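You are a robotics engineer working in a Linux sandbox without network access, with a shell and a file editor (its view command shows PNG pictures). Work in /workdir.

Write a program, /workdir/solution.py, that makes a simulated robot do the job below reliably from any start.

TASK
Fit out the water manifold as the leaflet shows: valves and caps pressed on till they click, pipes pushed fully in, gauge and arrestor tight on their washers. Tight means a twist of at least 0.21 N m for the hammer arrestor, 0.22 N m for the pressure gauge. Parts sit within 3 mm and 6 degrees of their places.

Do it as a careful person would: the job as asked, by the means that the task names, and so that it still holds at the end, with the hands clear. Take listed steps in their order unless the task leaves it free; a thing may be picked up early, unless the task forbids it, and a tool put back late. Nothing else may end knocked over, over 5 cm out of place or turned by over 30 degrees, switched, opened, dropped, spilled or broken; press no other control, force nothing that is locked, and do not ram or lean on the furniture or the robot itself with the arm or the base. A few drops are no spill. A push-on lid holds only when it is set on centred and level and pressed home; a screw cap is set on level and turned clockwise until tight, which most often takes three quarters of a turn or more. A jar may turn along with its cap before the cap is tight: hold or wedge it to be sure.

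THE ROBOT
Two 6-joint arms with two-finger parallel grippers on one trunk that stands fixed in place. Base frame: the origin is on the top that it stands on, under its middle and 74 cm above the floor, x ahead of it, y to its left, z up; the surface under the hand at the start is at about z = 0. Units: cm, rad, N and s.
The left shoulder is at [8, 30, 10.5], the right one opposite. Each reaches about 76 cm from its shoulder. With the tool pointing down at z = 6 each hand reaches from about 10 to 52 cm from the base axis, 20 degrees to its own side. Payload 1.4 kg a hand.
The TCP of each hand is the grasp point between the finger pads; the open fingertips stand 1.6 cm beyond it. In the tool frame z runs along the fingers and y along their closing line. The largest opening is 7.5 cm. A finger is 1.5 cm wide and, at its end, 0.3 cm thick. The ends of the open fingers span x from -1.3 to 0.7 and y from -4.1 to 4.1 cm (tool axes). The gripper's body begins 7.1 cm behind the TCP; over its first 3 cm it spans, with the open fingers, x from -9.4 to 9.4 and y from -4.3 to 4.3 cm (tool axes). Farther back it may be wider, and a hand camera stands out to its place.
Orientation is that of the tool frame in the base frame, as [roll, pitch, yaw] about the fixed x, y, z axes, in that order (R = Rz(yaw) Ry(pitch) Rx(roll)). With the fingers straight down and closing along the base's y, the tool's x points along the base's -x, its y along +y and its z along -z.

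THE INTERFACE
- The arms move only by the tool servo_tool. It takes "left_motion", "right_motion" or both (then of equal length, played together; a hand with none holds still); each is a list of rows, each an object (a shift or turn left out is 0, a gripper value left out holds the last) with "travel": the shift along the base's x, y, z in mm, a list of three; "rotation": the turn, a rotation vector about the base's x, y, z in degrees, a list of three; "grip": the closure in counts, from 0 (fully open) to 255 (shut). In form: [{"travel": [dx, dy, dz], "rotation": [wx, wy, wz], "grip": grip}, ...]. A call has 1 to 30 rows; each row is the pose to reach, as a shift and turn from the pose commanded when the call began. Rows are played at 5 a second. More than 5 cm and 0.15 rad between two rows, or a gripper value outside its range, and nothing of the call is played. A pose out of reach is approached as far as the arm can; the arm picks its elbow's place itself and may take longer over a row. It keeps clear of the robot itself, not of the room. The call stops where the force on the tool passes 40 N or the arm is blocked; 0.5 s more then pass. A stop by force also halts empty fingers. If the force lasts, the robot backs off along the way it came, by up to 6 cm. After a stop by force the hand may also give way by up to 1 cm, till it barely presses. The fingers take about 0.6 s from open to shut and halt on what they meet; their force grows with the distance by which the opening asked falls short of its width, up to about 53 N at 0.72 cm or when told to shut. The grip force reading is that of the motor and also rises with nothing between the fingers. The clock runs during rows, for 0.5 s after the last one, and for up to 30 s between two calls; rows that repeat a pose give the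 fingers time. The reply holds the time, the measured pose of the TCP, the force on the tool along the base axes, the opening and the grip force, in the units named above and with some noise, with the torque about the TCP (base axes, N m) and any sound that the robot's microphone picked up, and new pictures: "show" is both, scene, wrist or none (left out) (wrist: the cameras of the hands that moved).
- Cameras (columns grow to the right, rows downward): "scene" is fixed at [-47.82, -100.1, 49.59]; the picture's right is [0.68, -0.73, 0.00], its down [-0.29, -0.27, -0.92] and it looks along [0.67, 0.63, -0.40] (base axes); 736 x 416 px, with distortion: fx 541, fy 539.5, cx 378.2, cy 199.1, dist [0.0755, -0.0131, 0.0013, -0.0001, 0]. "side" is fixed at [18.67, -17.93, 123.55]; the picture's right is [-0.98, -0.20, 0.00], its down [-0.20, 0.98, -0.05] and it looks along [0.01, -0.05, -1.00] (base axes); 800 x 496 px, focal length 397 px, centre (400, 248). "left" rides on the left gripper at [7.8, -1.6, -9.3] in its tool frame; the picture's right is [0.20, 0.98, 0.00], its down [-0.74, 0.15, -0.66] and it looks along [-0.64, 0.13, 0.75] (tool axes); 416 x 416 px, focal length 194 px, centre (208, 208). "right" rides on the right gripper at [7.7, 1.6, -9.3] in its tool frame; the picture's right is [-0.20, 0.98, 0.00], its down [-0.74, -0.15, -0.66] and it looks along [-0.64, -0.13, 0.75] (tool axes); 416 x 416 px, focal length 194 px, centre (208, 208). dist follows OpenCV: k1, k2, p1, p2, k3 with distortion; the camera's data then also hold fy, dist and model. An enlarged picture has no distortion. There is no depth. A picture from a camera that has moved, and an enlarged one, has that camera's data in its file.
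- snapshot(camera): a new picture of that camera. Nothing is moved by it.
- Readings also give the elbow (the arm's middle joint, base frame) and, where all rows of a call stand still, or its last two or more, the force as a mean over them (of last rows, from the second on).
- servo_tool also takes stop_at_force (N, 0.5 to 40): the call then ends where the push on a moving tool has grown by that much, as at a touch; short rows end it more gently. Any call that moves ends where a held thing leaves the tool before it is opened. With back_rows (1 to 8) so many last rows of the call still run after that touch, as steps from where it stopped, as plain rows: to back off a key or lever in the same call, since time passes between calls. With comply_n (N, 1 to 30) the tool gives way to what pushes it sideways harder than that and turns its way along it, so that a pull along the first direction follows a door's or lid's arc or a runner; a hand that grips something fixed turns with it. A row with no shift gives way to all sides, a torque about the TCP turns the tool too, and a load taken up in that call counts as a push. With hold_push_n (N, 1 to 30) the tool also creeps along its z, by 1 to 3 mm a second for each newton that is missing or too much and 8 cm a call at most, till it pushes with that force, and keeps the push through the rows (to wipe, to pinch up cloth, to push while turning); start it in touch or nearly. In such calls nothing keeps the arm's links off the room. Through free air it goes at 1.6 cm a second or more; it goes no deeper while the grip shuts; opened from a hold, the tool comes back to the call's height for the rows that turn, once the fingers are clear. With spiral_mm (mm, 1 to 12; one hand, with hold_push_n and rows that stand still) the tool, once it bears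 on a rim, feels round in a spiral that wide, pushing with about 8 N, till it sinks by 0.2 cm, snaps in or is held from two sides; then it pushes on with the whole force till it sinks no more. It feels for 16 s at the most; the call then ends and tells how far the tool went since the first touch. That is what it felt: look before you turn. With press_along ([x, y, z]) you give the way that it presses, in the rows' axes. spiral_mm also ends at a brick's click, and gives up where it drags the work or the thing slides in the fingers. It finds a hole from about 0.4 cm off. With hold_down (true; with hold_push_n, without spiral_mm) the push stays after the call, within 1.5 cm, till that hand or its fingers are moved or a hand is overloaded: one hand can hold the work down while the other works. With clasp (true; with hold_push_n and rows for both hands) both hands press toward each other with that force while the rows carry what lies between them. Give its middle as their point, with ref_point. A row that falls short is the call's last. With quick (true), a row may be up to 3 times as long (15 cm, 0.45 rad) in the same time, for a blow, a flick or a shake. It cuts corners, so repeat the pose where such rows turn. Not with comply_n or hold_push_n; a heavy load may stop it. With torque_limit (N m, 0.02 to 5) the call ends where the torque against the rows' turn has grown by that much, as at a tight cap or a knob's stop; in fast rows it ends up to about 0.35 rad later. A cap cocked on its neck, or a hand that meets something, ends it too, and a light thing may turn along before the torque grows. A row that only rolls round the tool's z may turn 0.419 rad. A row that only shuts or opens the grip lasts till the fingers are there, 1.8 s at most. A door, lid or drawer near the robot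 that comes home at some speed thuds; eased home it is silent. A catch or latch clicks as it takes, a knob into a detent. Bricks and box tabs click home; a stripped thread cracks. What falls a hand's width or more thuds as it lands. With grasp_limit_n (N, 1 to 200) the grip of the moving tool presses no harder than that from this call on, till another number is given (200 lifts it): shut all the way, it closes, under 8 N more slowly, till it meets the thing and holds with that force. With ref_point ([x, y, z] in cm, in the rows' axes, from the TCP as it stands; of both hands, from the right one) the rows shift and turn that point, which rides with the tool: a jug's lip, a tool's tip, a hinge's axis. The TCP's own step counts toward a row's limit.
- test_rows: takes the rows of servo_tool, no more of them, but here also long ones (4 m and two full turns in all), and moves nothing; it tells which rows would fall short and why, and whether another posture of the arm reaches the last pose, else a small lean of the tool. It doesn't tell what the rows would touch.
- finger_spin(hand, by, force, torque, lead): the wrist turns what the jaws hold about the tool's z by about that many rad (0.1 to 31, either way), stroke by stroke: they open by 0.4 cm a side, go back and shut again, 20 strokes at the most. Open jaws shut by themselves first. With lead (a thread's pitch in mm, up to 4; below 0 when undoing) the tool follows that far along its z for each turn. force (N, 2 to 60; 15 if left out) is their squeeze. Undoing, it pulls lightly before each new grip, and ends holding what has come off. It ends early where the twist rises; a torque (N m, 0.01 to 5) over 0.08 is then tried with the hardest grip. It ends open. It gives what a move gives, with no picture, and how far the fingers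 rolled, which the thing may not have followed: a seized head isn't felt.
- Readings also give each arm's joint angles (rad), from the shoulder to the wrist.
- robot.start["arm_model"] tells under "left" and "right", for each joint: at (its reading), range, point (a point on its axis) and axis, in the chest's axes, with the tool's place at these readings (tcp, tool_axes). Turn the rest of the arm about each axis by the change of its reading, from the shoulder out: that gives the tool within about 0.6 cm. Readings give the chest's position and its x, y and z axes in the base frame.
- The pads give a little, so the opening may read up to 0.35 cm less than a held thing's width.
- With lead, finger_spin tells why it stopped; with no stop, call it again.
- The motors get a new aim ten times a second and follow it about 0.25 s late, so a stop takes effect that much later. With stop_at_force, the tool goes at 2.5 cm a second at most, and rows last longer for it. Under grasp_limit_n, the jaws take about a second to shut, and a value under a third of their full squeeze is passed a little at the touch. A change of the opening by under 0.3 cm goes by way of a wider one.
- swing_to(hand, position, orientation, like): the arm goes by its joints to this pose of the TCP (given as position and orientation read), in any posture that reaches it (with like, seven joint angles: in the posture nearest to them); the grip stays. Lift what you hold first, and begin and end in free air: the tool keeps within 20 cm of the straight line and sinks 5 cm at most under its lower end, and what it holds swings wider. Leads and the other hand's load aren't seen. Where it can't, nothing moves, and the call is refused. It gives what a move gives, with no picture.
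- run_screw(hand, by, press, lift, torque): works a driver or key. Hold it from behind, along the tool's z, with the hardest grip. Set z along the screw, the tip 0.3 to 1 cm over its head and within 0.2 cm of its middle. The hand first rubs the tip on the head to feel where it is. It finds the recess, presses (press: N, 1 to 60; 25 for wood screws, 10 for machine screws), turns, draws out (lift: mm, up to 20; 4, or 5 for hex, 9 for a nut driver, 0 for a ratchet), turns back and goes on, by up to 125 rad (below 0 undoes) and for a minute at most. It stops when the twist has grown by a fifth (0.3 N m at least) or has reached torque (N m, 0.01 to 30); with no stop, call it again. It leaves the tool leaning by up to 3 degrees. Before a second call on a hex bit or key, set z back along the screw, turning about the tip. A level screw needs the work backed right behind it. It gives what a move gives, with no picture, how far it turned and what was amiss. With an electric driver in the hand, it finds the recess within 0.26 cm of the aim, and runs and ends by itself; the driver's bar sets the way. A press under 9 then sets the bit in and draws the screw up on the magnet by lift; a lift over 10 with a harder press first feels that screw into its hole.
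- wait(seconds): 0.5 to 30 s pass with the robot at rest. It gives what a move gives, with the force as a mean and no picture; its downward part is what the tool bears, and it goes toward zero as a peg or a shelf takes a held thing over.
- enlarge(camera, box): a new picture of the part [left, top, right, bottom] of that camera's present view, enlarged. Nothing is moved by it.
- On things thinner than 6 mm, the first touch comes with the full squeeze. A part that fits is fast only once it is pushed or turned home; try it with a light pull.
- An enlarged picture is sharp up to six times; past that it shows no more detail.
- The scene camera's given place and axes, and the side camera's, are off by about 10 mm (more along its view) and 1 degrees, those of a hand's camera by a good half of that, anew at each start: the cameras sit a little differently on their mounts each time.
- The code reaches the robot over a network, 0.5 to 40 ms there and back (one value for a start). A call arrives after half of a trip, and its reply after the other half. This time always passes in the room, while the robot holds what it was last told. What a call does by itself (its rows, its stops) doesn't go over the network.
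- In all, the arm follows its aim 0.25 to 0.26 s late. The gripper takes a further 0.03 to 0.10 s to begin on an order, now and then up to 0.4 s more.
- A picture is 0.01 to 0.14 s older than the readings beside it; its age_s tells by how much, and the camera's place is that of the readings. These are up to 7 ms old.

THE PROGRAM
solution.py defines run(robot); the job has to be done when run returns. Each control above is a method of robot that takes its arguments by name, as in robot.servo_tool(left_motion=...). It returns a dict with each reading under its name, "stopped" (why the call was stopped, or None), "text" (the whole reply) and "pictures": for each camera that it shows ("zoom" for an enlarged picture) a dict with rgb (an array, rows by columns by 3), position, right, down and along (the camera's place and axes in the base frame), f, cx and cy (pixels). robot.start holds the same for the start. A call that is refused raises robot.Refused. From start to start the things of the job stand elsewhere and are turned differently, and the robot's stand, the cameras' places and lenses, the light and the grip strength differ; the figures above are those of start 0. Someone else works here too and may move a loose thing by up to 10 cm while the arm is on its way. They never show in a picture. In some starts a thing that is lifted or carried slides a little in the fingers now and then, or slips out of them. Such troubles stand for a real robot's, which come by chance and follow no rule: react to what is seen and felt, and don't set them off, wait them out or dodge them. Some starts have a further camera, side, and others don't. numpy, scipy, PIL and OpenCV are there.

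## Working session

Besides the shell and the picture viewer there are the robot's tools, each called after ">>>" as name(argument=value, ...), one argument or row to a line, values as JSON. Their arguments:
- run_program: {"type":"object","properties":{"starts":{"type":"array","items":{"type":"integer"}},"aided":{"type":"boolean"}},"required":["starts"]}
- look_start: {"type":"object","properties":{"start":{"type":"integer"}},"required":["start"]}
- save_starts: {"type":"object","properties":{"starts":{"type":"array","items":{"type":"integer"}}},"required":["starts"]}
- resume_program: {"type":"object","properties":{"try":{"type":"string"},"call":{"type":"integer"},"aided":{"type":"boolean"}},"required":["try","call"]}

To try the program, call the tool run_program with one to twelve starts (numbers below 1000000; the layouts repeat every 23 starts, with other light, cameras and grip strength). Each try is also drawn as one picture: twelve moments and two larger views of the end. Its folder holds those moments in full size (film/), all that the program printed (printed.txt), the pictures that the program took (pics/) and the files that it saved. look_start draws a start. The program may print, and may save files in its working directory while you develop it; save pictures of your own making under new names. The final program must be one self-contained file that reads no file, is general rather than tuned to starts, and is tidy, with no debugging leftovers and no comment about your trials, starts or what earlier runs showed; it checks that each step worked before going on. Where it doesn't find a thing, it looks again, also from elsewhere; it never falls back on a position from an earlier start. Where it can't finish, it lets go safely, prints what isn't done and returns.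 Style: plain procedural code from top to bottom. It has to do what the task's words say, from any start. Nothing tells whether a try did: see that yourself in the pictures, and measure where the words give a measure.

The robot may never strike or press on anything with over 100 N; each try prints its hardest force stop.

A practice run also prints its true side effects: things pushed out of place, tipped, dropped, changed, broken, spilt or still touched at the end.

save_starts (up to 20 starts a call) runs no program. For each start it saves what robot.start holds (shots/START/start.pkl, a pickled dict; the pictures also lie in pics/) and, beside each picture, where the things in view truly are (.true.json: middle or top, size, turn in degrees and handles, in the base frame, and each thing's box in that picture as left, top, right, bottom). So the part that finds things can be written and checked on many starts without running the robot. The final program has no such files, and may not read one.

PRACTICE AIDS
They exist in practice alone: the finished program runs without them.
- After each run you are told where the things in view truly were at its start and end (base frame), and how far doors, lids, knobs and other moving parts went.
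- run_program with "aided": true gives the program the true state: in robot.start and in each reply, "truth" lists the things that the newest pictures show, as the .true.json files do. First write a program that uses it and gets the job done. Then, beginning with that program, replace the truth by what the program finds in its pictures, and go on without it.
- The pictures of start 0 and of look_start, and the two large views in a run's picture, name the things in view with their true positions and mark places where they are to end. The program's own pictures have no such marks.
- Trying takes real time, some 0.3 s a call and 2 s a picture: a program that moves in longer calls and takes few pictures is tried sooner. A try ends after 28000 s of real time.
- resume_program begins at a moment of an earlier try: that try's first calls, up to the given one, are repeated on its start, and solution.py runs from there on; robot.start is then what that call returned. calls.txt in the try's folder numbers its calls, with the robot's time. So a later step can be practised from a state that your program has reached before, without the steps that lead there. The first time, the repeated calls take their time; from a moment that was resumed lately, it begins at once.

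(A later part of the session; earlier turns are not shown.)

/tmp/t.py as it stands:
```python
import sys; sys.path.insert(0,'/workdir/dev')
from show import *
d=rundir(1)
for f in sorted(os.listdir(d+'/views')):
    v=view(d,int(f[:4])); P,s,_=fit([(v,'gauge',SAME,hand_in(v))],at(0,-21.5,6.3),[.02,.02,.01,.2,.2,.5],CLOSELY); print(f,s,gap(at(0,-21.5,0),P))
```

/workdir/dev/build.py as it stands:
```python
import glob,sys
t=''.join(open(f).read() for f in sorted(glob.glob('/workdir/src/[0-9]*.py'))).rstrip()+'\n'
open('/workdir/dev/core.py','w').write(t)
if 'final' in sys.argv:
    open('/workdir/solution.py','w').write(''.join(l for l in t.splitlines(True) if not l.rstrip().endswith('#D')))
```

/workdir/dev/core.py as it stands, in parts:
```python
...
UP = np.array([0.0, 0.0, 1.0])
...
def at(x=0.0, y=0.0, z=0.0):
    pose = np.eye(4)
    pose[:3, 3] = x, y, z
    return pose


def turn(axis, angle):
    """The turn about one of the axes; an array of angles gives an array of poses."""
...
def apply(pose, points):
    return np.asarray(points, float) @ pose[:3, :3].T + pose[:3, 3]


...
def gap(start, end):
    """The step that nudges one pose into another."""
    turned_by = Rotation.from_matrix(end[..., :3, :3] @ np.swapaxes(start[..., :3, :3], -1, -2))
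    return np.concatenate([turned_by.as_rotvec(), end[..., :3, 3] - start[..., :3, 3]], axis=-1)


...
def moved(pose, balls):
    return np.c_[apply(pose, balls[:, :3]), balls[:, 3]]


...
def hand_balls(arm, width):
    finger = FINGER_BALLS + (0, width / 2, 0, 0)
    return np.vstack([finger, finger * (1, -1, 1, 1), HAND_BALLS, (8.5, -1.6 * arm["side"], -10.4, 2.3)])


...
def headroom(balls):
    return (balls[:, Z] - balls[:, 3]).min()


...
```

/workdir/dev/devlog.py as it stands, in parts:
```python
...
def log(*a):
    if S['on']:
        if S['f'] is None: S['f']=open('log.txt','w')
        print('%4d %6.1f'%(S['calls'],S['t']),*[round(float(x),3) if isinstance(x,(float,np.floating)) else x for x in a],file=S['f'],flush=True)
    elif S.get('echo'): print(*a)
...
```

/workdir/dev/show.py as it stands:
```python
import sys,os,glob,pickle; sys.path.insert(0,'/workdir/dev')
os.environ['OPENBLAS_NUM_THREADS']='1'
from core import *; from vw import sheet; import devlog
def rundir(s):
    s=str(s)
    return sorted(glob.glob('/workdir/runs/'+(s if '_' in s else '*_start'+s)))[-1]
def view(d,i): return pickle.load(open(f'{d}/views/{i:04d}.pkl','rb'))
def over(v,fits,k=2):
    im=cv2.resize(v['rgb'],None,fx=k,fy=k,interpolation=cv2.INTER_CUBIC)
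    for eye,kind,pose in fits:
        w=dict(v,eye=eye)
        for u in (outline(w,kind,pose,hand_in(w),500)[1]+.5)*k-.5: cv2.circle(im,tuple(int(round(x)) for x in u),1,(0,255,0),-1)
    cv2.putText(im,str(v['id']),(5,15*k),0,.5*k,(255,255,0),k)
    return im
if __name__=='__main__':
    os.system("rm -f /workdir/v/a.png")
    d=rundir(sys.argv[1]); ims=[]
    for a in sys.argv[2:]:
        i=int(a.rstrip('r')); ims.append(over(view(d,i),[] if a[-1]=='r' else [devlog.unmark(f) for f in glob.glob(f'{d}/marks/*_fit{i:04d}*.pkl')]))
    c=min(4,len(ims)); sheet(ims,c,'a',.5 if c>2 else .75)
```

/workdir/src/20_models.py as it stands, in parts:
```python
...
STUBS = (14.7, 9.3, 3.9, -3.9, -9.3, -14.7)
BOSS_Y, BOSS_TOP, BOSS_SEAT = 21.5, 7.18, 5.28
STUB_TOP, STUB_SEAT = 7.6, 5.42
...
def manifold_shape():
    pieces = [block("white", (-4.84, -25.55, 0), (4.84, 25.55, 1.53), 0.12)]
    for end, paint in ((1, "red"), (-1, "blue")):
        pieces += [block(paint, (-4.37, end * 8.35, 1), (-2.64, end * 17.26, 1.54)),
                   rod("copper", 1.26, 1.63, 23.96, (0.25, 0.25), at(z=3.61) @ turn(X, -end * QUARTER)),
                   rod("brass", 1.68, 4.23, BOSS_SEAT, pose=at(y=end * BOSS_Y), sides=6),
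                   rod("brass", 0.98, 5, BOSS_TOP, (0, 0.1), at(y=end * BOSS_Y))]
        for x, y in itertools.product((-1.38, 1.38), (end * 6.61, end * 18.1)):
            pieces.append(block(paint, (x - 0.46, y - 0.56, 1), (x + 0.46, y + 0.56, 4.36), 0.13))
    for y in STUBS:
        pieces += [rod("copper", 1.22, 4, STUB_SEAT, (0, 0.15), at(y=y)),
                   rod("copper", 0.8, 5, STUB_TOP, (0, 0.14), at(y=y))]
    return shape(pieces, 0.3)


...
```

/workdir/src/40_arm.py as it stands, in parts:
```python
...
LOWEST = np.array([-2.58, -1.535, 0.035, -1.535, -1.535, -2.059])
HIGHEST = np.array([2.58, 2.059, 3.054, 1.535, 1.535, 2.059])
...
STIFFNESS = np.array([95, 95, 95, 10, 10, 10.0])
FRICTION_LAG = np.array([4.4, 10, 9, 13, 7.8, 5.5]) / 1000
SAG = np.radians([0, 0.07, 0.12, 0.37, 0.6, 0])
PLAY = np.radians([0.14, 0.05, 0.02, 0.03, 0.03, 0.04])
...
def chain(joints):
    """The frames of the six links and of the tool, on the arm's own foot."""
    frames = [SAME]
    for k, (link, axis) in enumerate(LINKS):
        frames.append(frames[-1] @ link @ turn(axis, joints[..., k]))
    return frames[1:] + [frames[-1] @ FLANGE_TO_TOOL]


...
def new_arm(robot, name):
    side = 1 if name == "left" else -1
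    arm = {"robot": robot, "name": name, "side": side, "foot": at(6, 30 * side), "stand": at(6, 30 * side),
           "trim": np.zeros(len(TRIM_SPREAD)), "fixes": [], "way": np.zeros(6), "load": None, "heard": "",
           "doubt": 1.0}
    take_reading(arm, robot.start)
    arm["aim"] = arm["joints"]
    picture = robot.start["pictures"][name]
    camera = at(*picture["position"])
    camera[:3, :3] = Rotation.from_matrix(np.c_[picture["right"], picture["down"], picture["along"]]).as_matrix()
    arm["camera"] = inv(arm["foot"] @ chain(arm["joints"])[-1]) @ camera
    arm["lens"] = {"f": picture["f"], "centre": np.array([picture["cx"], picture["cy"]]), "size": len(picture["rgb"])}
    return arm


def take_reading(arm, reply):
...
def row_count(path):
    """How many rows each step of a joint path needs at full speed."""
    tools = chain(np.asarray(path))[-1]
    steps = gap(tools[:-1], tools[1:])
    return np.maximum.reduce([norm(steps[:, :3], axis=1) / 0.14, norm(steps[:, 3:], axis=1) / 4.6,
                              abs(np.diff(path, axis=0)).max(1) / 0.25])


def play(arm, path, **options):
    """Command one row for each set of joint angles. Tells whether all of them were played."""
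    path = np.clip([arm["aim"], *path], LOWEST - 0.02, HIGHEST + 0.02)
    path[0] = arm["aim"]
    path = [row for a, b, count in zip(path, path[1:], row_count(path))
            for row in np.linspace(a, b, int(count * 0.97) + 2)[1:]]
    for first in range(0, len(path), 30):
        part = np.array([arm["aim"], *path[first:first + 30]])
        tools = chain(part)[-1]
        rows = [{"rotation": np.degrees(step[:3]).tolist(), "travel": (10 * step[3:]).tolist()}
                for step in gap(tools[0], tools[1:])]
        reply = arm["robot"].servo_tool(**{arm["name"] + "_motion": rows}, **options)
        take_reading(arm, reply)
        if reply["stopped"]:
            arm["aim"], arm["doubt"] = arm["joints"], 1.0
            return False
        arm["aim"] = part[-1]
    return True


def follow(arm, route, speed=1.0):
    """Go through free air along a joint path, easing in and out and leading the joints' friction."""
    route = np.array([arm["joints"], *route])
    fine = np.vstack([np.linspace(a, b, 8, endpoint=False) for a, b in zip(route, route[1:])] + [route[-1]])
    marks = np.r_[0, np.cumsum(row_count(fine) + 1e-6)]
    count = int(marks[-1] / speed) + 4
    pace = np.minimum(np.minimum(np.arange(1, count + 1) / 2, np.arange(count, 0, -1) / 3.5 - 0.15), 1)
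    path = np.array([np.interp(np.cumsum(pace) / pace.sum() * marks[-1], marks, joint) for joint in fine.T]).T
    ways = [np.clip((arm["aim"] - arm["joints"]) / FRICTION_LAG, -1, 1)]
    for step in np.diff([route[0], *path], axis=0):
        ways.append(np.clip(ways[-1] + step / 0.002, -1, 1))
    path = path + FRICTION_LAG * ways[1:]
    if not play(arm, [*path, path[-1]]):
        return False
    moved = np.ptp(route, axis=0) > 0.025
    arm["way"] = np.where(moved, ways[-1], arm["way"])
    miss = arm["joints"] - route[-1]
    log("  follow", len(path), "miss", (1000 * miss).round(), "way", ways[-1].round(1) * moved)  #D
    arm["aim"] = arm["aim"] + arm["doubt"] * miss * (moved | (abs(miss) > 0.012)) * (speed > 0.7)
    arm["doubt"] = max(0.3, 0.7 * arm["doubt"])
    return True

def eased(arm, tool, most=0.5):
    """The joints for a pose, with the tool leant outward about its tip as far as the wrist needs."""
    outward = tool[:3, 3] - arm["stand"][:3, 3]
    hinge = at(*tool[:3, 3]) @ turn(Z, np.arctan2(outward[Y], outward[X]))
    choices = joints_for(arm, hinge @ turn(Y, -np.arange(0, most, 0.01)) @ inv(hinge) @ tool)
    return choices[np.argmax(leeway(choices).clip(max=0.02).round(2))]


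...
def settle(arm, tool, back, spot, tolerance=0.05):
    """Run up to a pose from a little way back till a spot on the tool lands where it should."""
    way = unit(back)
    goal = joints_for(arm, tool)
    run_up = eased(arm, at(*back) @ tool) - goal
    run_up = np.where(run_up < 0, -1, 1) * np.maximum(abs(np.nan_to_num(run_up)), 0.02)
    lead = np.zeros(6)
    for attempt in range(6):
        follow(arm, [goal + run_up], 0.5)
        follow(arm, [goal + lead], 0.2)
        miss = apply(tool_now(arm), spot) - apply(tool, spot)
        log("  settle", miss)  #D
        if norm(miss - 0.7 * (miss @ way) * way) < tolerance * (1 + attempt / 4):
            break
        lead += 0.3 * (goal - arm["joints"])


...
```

```bash
cd /workdir; d=$(ls -d runs/* | tail -1); echo $d; cat $d/log.txt | sed 's/F \[[^]]*\]//' | cut -c13-170; python /tmp/t.py
```

```text
runs/013_start1
TURN grip -1.343 [ 0.19  0.19 -0.64]  Tq [0.1, 0.09, -0.03] w 5.1 [ -3. -15.  12. -13.  -0. -11.]
TURN grip -1.34 [ 0.23  0.22 -0.56]  Tq [0.07, 0.0, -0.07] w 5.02 [ -6.  -8.   6.  -8.  -3. -14.]
TURN grip -1.344 [ 0.15  0.12 -0.61]  Tq [0.57, 0.5, -0.14] w 5.08 [ -2. -11.   8.  -9.  -2.  -9.]
TURN 25.32 0.146 [ 0.06 -0.09 -0.71]  Tq [0.21, -0.16, 0.27] w 5.08 [ -8.  -5.  16. -19.  -1.  33.]
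TURN 25.36 0.169 [ 0.04 -0.11 -0.71]  Tq [0.17, -0.14, 0.34] w 5.08 [ -9.  -6.  17. -20.  -1.  44.]
TURN 25.4 0.202 [ 0.02 -0.12 -0.71]  Tq [0.18, -0.13, 0.4] w 5.08 [ -8.  -7.  19. -22.  -0.  47.]
TURN 25.44 0.225 [ 0.03 -0.14 -0.71]  Tq [0.15, -0.09, 0.51] w 5.08 [-10.  -5.  16. -18.  -0.  59.]
TURN 25.48 0.251 [ 0.03 -0.13 -0.71]  Tq [0.12, -0.09, 0.62] w 5.08 [-12.  -6.  18. -18.  -0.  69.]
TURN 25.52 0.276 [ 0.03 -0.14 -0.71]  Tq [-0.01, -0.24, 0.72] w 5.08 [-14.  -0.  11. -11.  -2.  79.]
TURN 25.56 0.296 [ 0.03 -0.15 -0.72]  Tq [-0.03, -0.22, 0.87] w 5.08 [-15.  -3.  15. -13.  -1.  94.]
TURN 25.6 0.319 [ 0.03 -0.15 -0.71]  Tq [-0.01, -0.28, 0.92] w 5.08 [-17.  -6.  19. -15.  -1. 107.]
TURN 25.64 0.346 [ 0.02 -0.15 -0.71]  Tq [0.11, -0.34, 1.07] w 5.08 [-18.  -7.  20. -15.  -0. 116.]
TURN 25.68 0.365 [ 0.01 -0.15 -0.71]  Tq [0.0, -0.41, 1.2] w 5.08 [-19. -10.  24. -17.   0. 132.]
TURN 25.72 0.394 [ 0.02 -0.15 -0.71]  Tq [0.06, -0.05, 1.32] w 5.08 [-21.  -9.  23. -15.  -1. 140.]
TURN 25.76 0.414 [ 0.01 -0.19 -0.71]  Tq [-0.04, 0.08, 1.47] w 5.08 [-23.  -8.  22. -11.  -2. 156.]
TURN 25.8 0.441 [ 0.02 -0.17 -0.7 ]  Tq [-0.03, 0.15, 1.52] w 5.08 [-24.  -5.  19.  -6.  -2. 165.]
TURN 25.84 0.49 [-0.03 -0.02 -0.66]  Tq [-0.06, 0.09, 1.41] w 5.1 [-25.  -5.  20. -12.  -3. 152.]
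TURN 25.88 0.546 [-0.   -0.17 -0.69]  Tq [-0.05, -0.32, 1.14] w 5.1 [-22.  -9.  25. -12.  -6. 132.]
TURN 25.92 0.582 [-0.02 -0.09 -0.67]  Tq [-0.05, -0.32, 1.2] w 5.08 [-23. -11.  27. -17.  -6. 133.]
TURN 25.96 0.655 [-0.03 -0.25 -0.7 ]  Tq [0.02, -0.09, 1.05] w 5.05 [-18.  -8.  24. -12. -10.  96.]
TURN 26.0 0.669 [-0.   -0.29 -0.69]  Tq [-0.08, -0.11, 1.04] w 5.02 [-19. -11.  28. -11.  -9. 118.]
TURN 26.04 0.69 [ 0.   -0.32 -0.69]  Tq [-0.2, -0.2, 1.18] w 5.05 [-21.  -9.  26.  -6. -10. 134.]
TURN 26.08 0.712 [-0.01 -0.29 -0.68]  Tq [-0.18, -0.21, 1.34] w 5.05 [-22. -10.  27.  -5. -10. 149.]
TURN 26.12 0.738 [-0.01 -0.31 -0.69]  Tq [-0.29, -0.23, 1.4] w 5.05 [-24.  -6.  23.   1. -12. 159.]
TURN 26.16 0.763 [-0.01 -0.3  -0.7 ]  Tq [-0.08, 0.23, 1.68] w 5.05 [-26.  -2.  18.   8. -14. 171.]
TURN 26.2 0.779 [-0.03 -0.3  -0.69]  Tq [-0.28, -0.43, 1.8] w 5.05 [-26.  -6.  23.   7. -12. 193.]
TURN 26.24 0.833 [-0.04 -0.2  -0.7 ]  Tq [-0.22, -0.21, 1.62] w 5.08 [-26.  -5.  21.   5. -12. 177.]
TURN 26.28 0.89 [-0.06 -0.33 -0.71]  Tq [-0.27, -0.5, 1.38] w 5.1 [-22.  -9.  27.   1. -14. 157.]
TURN 26.32 0.96 [-0.02 -0.2  -0.71]  Tq [0.13, 0.38, 1.27] w 5.1 [-23.  -4.  20.   3. -14. 125.]
TURN 26.36 0.99 [-0.03 -0.12 -0.69]  Tq [-0.21, 0.01, 1.22] w 5.08 [-24.  -6.  23.  -1. -14. 132.]
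TURN 26.4 1.067 [-0.08 -0.31 -0.7 ]  Tq [-0.15, 0.02, 0.86] w 5.05 [-17.  -3.  20.   0. -16.  93.]
TURN 26.44 1.082 [-0.09 -0.33 -0.69]  Tq [-0.01, 0.18, 1.08] w 5.02 [-16.  -9.  27.  -2. -14. 117.]
TURN 26.48 1.106 [-0.1  -0.35 -0.7 ]  Tq [-0.23, -0.21, 1.15] w 5.02 [-17.  -6.  24.   4. -16. 131.]
TURN 26.52 1.129 [-0.14 -0.38 -0.7 ]  Tq [-0.32, -0.41, 1.31] w 5.02 [-18. -10.  28.   3. -18. 147.]
0095.pkl 0.5677774264810884 [-0.01  0.01  0.    0.07  0.09  6.15]
0096.pkl 0.5726697307859386 [-0.01  0.01  0.    0.06  0.09  6.06]
0097.pkl 0.5833657777509851 [-0.    0.01  0.    0.08  0.11  5.96]
0098.pkl 0.5927555466191342 [ 0.01 -0.01 -0.    0.03  0.01  5.92]
```

```bash
cd /workdir
python - <<'E'
s=open('src/40_arm.py').read()
a=s.index('def play('); b=s.index('def eased')
s=s[:a]+'''def play(arm, path, **options):
    """Command one row for each set of joint angles. Tells whether all of them were played."""
    path = np.clip([arm["aim"], *path], LOWEST - 0.02, HIGHEST + 0.02)
    path[0] = arm["aim"]
    path = [row for a, b, count in zip(path, path[1:], row_count(path))
            for row in np.linspace(a, b, int(count * 0.97) + 2)[1:]]
    for first in range(0, len(path), 30):
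        part = np.array([arm["aim"], *path[first:first + 30]])
        tools = chain(part)[-1]
        rows = [{"rotation": np.degrees(step[:3]).tolist(), "travel": (10 * step[3:]).tolist()}
                for step in gap(tools[0], tools[1:])]
        reply = arm["robot"].servo_tool(**{arm["name"] + "_motion": rows}, **options)
        take_reading(arm, reply)
        if reply["stopped"] or "out of reach" in reply["text"]:
            arm["aim"] = arm["joints"]
            arm["doubt"][:, 0, 0] = 0.05 ** 2
            return False
        arm["aim"] = part[-1]
    return True


def learn_friction(arm, way):
    """Kalman step on each joint's aim and friction lag, from where it came to rest going that way."""
    surprise = arm["aim"] - arm["joints"] - arm["lag"] * way
    rates = np.c_[np.ones(6), way]
    gain = np.einsum("nij,nj->ni", arm["doubt"], rates)
    scatter = (gain * rates).sum(1) + np.where(way == 0, 0.012, 0.003) ** 2
    scatter = np.maximum(scatter, surprise ** 2 / 9)
    arm["aim"] = arm["aim"] - gain[:, 0] / scatter * surprise
    arm["lag"] = np.clip(arm["lag"] + gain[:, 1] / scatter * surprise, 0, 0.03)
    arm["doubt"] -= gain[:, None] * gain[..., None] / scatter[:, None, None]
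    arm["doubt"][:, 0, 0] += 0.0003 ** 2 + (abs(surprise) - 0.012).clip(0, 0.01) ** 2


def follow(arm, route, speed=1.0):
    """Go through free air along a joint path, easing in and out and leading the joints' friction."""
    route = np.array([arm["joints"], *route])
    fine = np.vstack([np.linspace(a, b, 8, endpoint=False) for a, b in zip(route, route[1:])] + [route[-1]])
    marks = np.r_[0, np.cumsum(row_count(fine) + 1e-6)]
    count = int(marks[-1] / speed) + 4
    pace = np.minimum(np.minimum(np.arange(1, count + 1) / 2, np.arange(count, 0, -1) / 3.5 - 0.15), 1)
    path = np.array([np.interp(np.cumsum(pace) / pace.sum() * marks[-1], marks, joint) for joint in fine.T]).T
    ways = [np.clip((arm["aim"] - arm["joints"]) / (arm["lag"] + 1e-4), -1, 1)]
    for step in np.diff([route[0], *path], axis=0):
        ways.append(np.clip(ways[-1] + step / 0.002, -1, 1))
    last_stretch = path[-1] - [route[0], *path][-min(count + 1, 7)]
    path = path + arm["lag"] * ways[1:]
    if not play(arm, [*path, path[-1]]):
        return False
    way = np.sign(last_stretch) * (last_stretch * ways[-1] > 0.015)
    arm["way"] = np.where(way == 0, arm["way"], way)
    log("  follow", len(path), "miss", (1000 * (arm["joints"] - route[-1])).round(), "way", way, "lag", (1000 * arm["lag"]).round(), arm["force"])  #D
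    if norm(arm["force"]) < 7:
        learn_friction(arm, way)
    return True


'''+s[b:]
s=s.replace('''           "doubt": 1.0}''','''           "lag": np.full(6, 0.007), "doubt": np.tile(np.diag([0.006, 0.004]) ** 2, (6, 1, 1))}''')
s=s.replace('FRICTION_LAG = np.array([4.4, 10, 9, 13, 7.8, 5.5]) / 1000\n','')
s=s.replace('abs(np.nan_to_num(run_up)), 0.02)','abs(np.nan_to_num(run_up)), 0.03)')
open('src/40_arm.py','w').write(s)
s=open('dev/ex.py').read().replace('FRICTION_LAG',"arm['lag']"); open('dev/ex.py','w').write(s)
E
sed -i 's/BOSS_Y, BOSS_TOP, BOSS_SEAT = 21.5, 7.18, 5.28/BOSS_Y, BOSS_TOP, BOSS_SEAT = 21.5, 7.18, 5.45/; s/rod("brass", 1.68, 4.23, BOSS_SEAT, pose=at(y=end \* BOSS_Y), sides=6)/rod("brass", 1.68, 4.23, BOSS_SEAT, (0, 0.16), at(y=end * BOSS_Y), sides=6)/' src/20_models.py; python dev/build.py
cat > solution.py <<'E'
import sys
sys.path.insert(0,'/workdir/dev')
from ex import *
def run(robot):
    s=1 if robot.start['left_position'][2]>11.55 else 3
    arm=new_arm(robot,'right'); rng=np.random.default_rng(s); R=[]
    follow(arm,[np.array([0,-.1,1.6,1.3,0,0])]); T0=chain(arm['aim'])[-1]
    while len(R)<500:
        if s==1:
            q=rng.uniform([-.5,-1.2,1.7,.2,-.9,-2],[.5,.4,3,1.5,.9,2]); T=chain(q)[-1]; b=moved(T,hand_balls(arm,7.5))
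            if not 2<(norm(b[:,:2],axis=1)-b[:,3]).min()<10 or headroom(b)<0: continue
        else:
            q=rng.uniform([.8,-.5,1,.2,-.9,-2],[1.7,1,2.6,1.5,.9,2]); T=chain(q)[-1]; b=moved(arm['foot']@T,hand_balls(arm,7.5))
            if not 0<(norm(b[:,:2],axis=1)-b[:,3]).min()<10 or headroom(b)<0: continue
        g=gap(T0,chain(np.linspace(arm['aim'],q,4)[1:])[-1])
        r=robot.test_rows(right_motion=[{"rotation": np.degrees(step[:3]).tolist(), "travel": (10 * step[3:]).tolist()} for step in g]); R.append((q,r))
    import pickle; pickle.dump(R,open('out.pkl','wb'))
E
```

```text
(no output)
```

>>> run_program(
  starts=[1,3],
)

```text
start 1: the program ran to its end; ended at 20 s after 501 calls; force stops 0; side effects: none; picture: runs/014_start1/film.png
truly, at the start (base frame, cm): red tee handle middle [24.1, 20.0, 0.9], turned 167.0 degrees; red pipe middle [11.0, 3.4, 0.8], turned -111.0 degrees; red tee handle middle [39.1, -32.1, 0.9], turned -13.0 degrees; red pipe middle [13.5, -4.6, 0.8], turned -62.0 degrees; blue tee handle middle [40.1, 4.6, 0.9], turned -109.0 degrees; blue pipe middle [37.5, 13.9, 0.8], turned -126.0 degrees; blue tee handle middle [48.5, -4.6, 0.9], turned -71.0 degrees; blue pipe middle [18.4, -10.8, 0.8], turned -88.0 degrees; fiber washer middle [21.0, -63.4, 1.8], turned -90.0 degrees; fiber washer middle [20.9, -69.6, 1.8], turned -93.0 degrees; stop valve middle [29.8, -69.0, 3.4], turned 52.0 degrees; stop valve middle [43.2, -74.7, 3.4], turned 124.0 degrees; stop valve middle [21.7, -39.2, 3.4], turned 119.0 degrees; stop valve middle [44.0, -42.8, 3.4], turned -152.0 degrees; blanking cap middle [45.2, -54.7, 1.4], turned 15.0 degrees; blanking cap middle [39.8, -20.7, 1.4], turned 153.0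 degrees
truly, at the end (base frame, cm): red tee handle middle [24.1, 20.0, 0.9], turned 167.0 degrees; red pipe middle [11.0, 3.4, 0.8], turned -111.0 degrees; red tee handle middle [39.1, -32.1, 0.9], turned -13.0 degrees; red pipe middle [13.5, -4.6, 0.8], turned -62.0 degrees; blue tee handle middle [40.1, 4.6, 0.9], turned -109.0 degrees; blue pipe middle [37.5, 13.9, 0.8], turned -126.0 degrees; blue tee handle middle [48.5, -4.6, 0.9], turned -71.0 degrees; blue pipe middle [18.4, -10.8, 0.8], turned -88.0 degrees; fiber washer middle [21.0, -63.4, 1.8], turned -90.0 degrees; fiber washer middle [20.9, -69.6, 1.8], turned -93.0 degrees; stop valve middle [29.8, -69.0, 3.4], turned 52.0 degrees; stop valve middle [43.2, -74.7, 3.4], turned 124.0 degrees; stop valve middle [21.7, -39.2, 3.4], turned 119.0 degrees; stop valve middle [44.0, -42.8, 3.4], turned -152.0 degrees; blanking cap middle [45.2, -54.7, 1.4], turned 15.0 degrees; blanking cap middle [39.8, -20.7, 1.4], turned 153.0 degrees

start 3: the program ran to its end; ended at 4 s after 501 calls; force stops 0; side effects: none; picture: runs/014_start3/film.png
truly, at the start (base frame, cm): red tee handle middle [37.7, -14.8, 0.9], turned 174.0 degrees; red pipe middle [32.5, 18.3, 0.8], turned -92.0 degrees; red tee handle middle [50.1, -30.1, 0.9], turned 39.0 degrees; red pipe middle [24.5, 5.5, 1.8], turned -90.0 degrees; blue tee handle middle [16.2, -20.1, 0.9], turned -95.0 degrees; blue pipe middle [35.1, 4.1, 0.8], turned -91.0 degrees; blue tee handle middle [22.9, -23.3, 0.9], turned -157.0 degrees; blue pipe middle [25.7, -3.0, 0.8], turned 102.0 degrees; fiber washer middle [21.0, -63.6, 1.8], turned -93.0 degrees; fiber washer middle [20.7, -69.5, 1.8], turned -93.0 degrees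; stop valve middle [31.5, -60.8, 3.4], turned 168.0 degrees; stop valve middle [22.0, -46.2, 3.4], turned 122.0 degrees; stop valve middle [14.8, -64.4, 3.4], turned 30.0 degrees; stop valve middle [37.9, -71.5, 3.4], turned -138.0 degrees; blanking cap middle [37.4, -36.1, 1.4], turned -149.0 degrees; blanking cap middle [49.6, -59.6, 1.4], turned -123.0 degrees
truly, at the end (base frame, cm): red tee handle middle [37.7, -14.8, 0.9], turned 174.0 degrees; red pipe middle [32.5, 18.3, 0.8], turned -92.0 degrees; red tee handle middle [50.1, -30.1, 0.9], turned 39.0 degrees; red pipe middle [24.5, 5.5, 1.8], turned -90.0 degrees; blue tee handle middle [16.2, -20.1, 0.9], turned -95.0 degrees; blue pipe middle [35.1, 4.1, 0.8], turned -91.0 degrees; blue tee handle middle [22.9, -23.3, 0.9], turned -157.0 degrees; blue pipe middle [25.7, -3.0, 0.8], turned 102.0 degrees; fiber washer middle [21.0, -63.6, 1.8], turned -93.0 degrees; fiber washer middle [20.7, -69.5, 1.8], turned -93.0 degrees; stop valve middle [31.5, -60.8, 3.4], turned 168.0 degrees; stop valve middle [22.0, -46.2, 3.4], turned 122.0 degrees; stop valve middle [14.8, -64.4, 3.4], turned 30.0 degrees; stop valve middle [37.9, -71.5, 3.4], turned -138.0 degrees; blanking cap middle [37.4, -36.1, 1.4], turned -149.0 degrees; blanking cap middle [49.6, -59.6, 1.4], turned -123.0 degrees
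```

```bash
cd /workdir; python - <<'E'
import pickle,re,collections
for s in (1,3):
    R=pickle.load(open(f'runs/014_start{s}/out.pkl','rb')); print(R[0][1])
    for k,v in collections.Counter(re.sub(r'[-\d.]+','#',r['text'])[:170] for q,r in R).most_common(8): print(v,k)
E
```

```text
{'stopped': None, 'text': 'every row is in reach', 'every row is in reach': '', 'pictures': {}}
419 every row is in reach
54 right hand would fall short: row # (row #: the arm would meet the robot's body; short by # cm and # rad; no clear posture reaches the last pose from here; it does with th
25 right hand would fall short: row # (row #: the arm would meet the robot's body; short by # cm and # rad; no clear posture reaches the last pose from here)
2 right hand would fall short: row #, # (row #: the arm would meet the robot's body; short by # cm and # rad; no clear posture reaches the last pose from here; it does with
{'stopped': None, 'text': 'every row is in reach', 'every row is in reach': '', 'pictures': {}}
440 every row is in reach
22 right hand would fall short: row # (row #: joint # at its end (# is at the shoulder); short by # cm and # rad; another posture of the arm reaches the last pose)
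21 right hand would fall short: row # (row #: the arm would meet the robot's body; short by # cm and # rad; no clear posture reaches the last pose from here; it does with th
6 right hand would fall short: row # (row #: the arm would meet the robot's body; short by # cm and # rad; no clear posture reaches the last pose from here)
3 right hand would fall short: row # (row #: the arm would meet the robot's body; short by # cm and # rad; another posture of the arm reaches the last pose)
2 right hand would fall short: row # (row #: the arm would meet the other arm; short by # cm and # rad; another posture of the arm reaches the last pose)
2 right hand would fall short: row # (row #: the arm would meet the other arm; short by # cm and # rad; no clear posture reaches the last pose from here; it does with the t
1 right hand would fall short: row # (row #: joint # at its end (# is at the shoulder); short by # cm and # rad; no clear posture reaches the last pose from here; it does w
```

```bash
cd /workdir/dev; python - <<'E'
import pickle,re
from core import *
arm=dict(side=-1); H=hand_balls(arm,7.5)
R=pickle.load(open('../runs/014_start1/out.pkl','rb')); Q=np.array([q for q,r in R]); bad=np.array(['body' in r['text'] for q,r in R])
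def rep(name,c,bad): 
    t=np.sort(c[bad])[-3:]; print(name,'max bad',t,'good below',(c[~bad]<t[-1]).sum(),'min good',c[~bad].min())
B=[moved(chain(q)[-1],H) for q in Q]
def sd(b,c,r): return (norm(b[:,:3]-c,axis=1)-b[:,3]-r)
best=[]
for r0,zt,r1,r2 in itertools.product((3,4,5,6),(4,8,12),(3,4,5,6),(2,3,4,5)):
    c=[]
    for q,b in zip(Q,B):
        l=apply(inv(chain(q)[1]),b[:,:3])
        c.append(min((np.hypot((norm(b[:,:2],axis=1)-r0).clip(0),(b[:,2]-zt).clip(0))-b[:,3]).min(), (norm(l,axis=1)-b[:,3]-r1).min(), (norm(l-np.outer(l[:,2].clip(0,26),UP),axis=1)-b[:,3]-r2).min()))
    c=np.array(c); best.append(((c[~bad]<c[bad].max()).sum(),round(c[bad].max(),2),r0,zt,r1,r2))
print([tuple(map(float,b)) for b in sorted(best)[:6]])
R=pickle.load(open('../runs/014_start3/out.pkl','rb')); R=[x for x in R if 'another posture' not in x[1]['text']]; Q=np.array([q for q,r in R]); bad=np.array(['body' in r['text'] for q,r in R])
B=[moved(at(6,-30)@chain(q)[-1],H) for q in Q]; best=[]
for r0,zt,r1,lean,x0 in itertools.product((3,4,5,6),(2,4,8,12),(2,3,4,5),(0,.2,.4,.6),(-1,0,1)):
    c=[]
    for b in B:
        l=apply(inv(at(x0,0,6)@turn(Y,-lean)),b[:,:3])
        c.append(min((np.hypot((norm(b[:,:2],axis=1)-r0).clip(0),(b[:,2]-zt).clip(0))-b[:,3]).min(), (norm(l[:,:2],axis=1)-b[:,3]-r1).min()))
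    c=np.array(c); best.append(((c[~bad]<c[bad].max()).sum(),round(c[bad].max(),2),r0,zt,r1,lean,x0))
print([tuple(map(float,b)) for b in sorted(best)[:6]])
print([(q.round(2),r['text'][28:90]) for q,r in pickle.load(open('../runs/014_start3/out.pkl','rb')) if 'at its end' in r['text']][:5])
E
```

```text
[(26.0, 1.13, 6.0, 8.0, 4.0, 2.0), (27.0, 1.13, 6.0, 8.0, 4.0, 3.0), (27.0, 2.13, 5.0, 8.0, 3.0, 2.0), (30.0, 1.75, 6.0, 8.0, 3.0, 3.0), (32.0, 1.13, 6.0, 12.0, 4.0, 2.0), (33.0, 1.13, 6.0, 8.0, 3.0, 4.0)]
[(144.0, 7.15, 6.0, 8.0, 2.0, 0.6, -1.0), (146.0, 4.73, 6.0, 12.0, 2.0, 0.6, 1.0), (146.0, 4.8, 6.0, 12.0, 3.0, 0.6, -1.0), (147.0, 4.73, 6.0, 12.0, 3.0, 0.6, 0.0), (148.0, 4.97, 6.0, 12.0, 2.0, 0.6, 0.0), (149.0, 4.73, 6.0, 12.0, 4.0, 0.6, -1.0)]
[(array([ 1.67,  0.56,  1.34,  0.91,  0.37, -1.79]), ' row 3 (row 3: joint 6 at its end (1 is at the shoulder); shor'), (array([ 1.5 ,  0.06,  1.79,  0.79, -0.53, -1.82]), ' row 3 (row 3: joint 4 at its end (1 is at the shoulder); shor'), (array([ 1.64, -0.37,  1.97,  0.83,  0.46, -1.82]), ' row 3 (row 3: joint 4 at its end (1 is at the shoulder); shor'), (array([ 1.69, -0.18,  2.24,  0.64,  0.6 , -1.86]), ' row 3 (row 3: joint 6 at its end (1 is at the shoulder); shor'), (array([ 1.47, -0.42,  2.25,  1.11, -0.29, -1.83]), ' row 3 (row 3: joint 6 at its end (1 is at the shoulder); shor')]
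```

```bash
cd /workdir; ls; ls src dev runs; wc -l src/*
```

```text
dev
pics
runs
shots
solution.py
src
start0
v
dev:
__pycache__
ba.py
build.py
cal1.pkl
cal1.py
cal2.pkl
cal3.py
cm.pkl
core.py
devlog.py
ex.py
exp.py
fing.py
fixed2.pkl
kin.py
parts.py
show.py
tri.py
vis0.py
vw.py

runs:
002_start1
004_start9
005_start1
005_start2
005_start3
006_start2
007_start1
007_start2
007_start3
007_start4
007_start7
007_start8
008_start1
008_start3
009_start1
010_start1
011_start1
012_start1
013_start1
014_start1
014_start3

src:
10_base.py
20_models.py
30_vision.py
40_arm.py
50_look.py
60_plan.py
65_grasp.py
70_handle.py
   70 src/10_base.py
   96 src/20_models.py
  102 src/30_vision.py
  242 src/40_arm.py
   69 src/50_look.py
  125 src/60_plan.py
  138 src/65_grasp.py
   80 src/70_handle.py
  922 total
```

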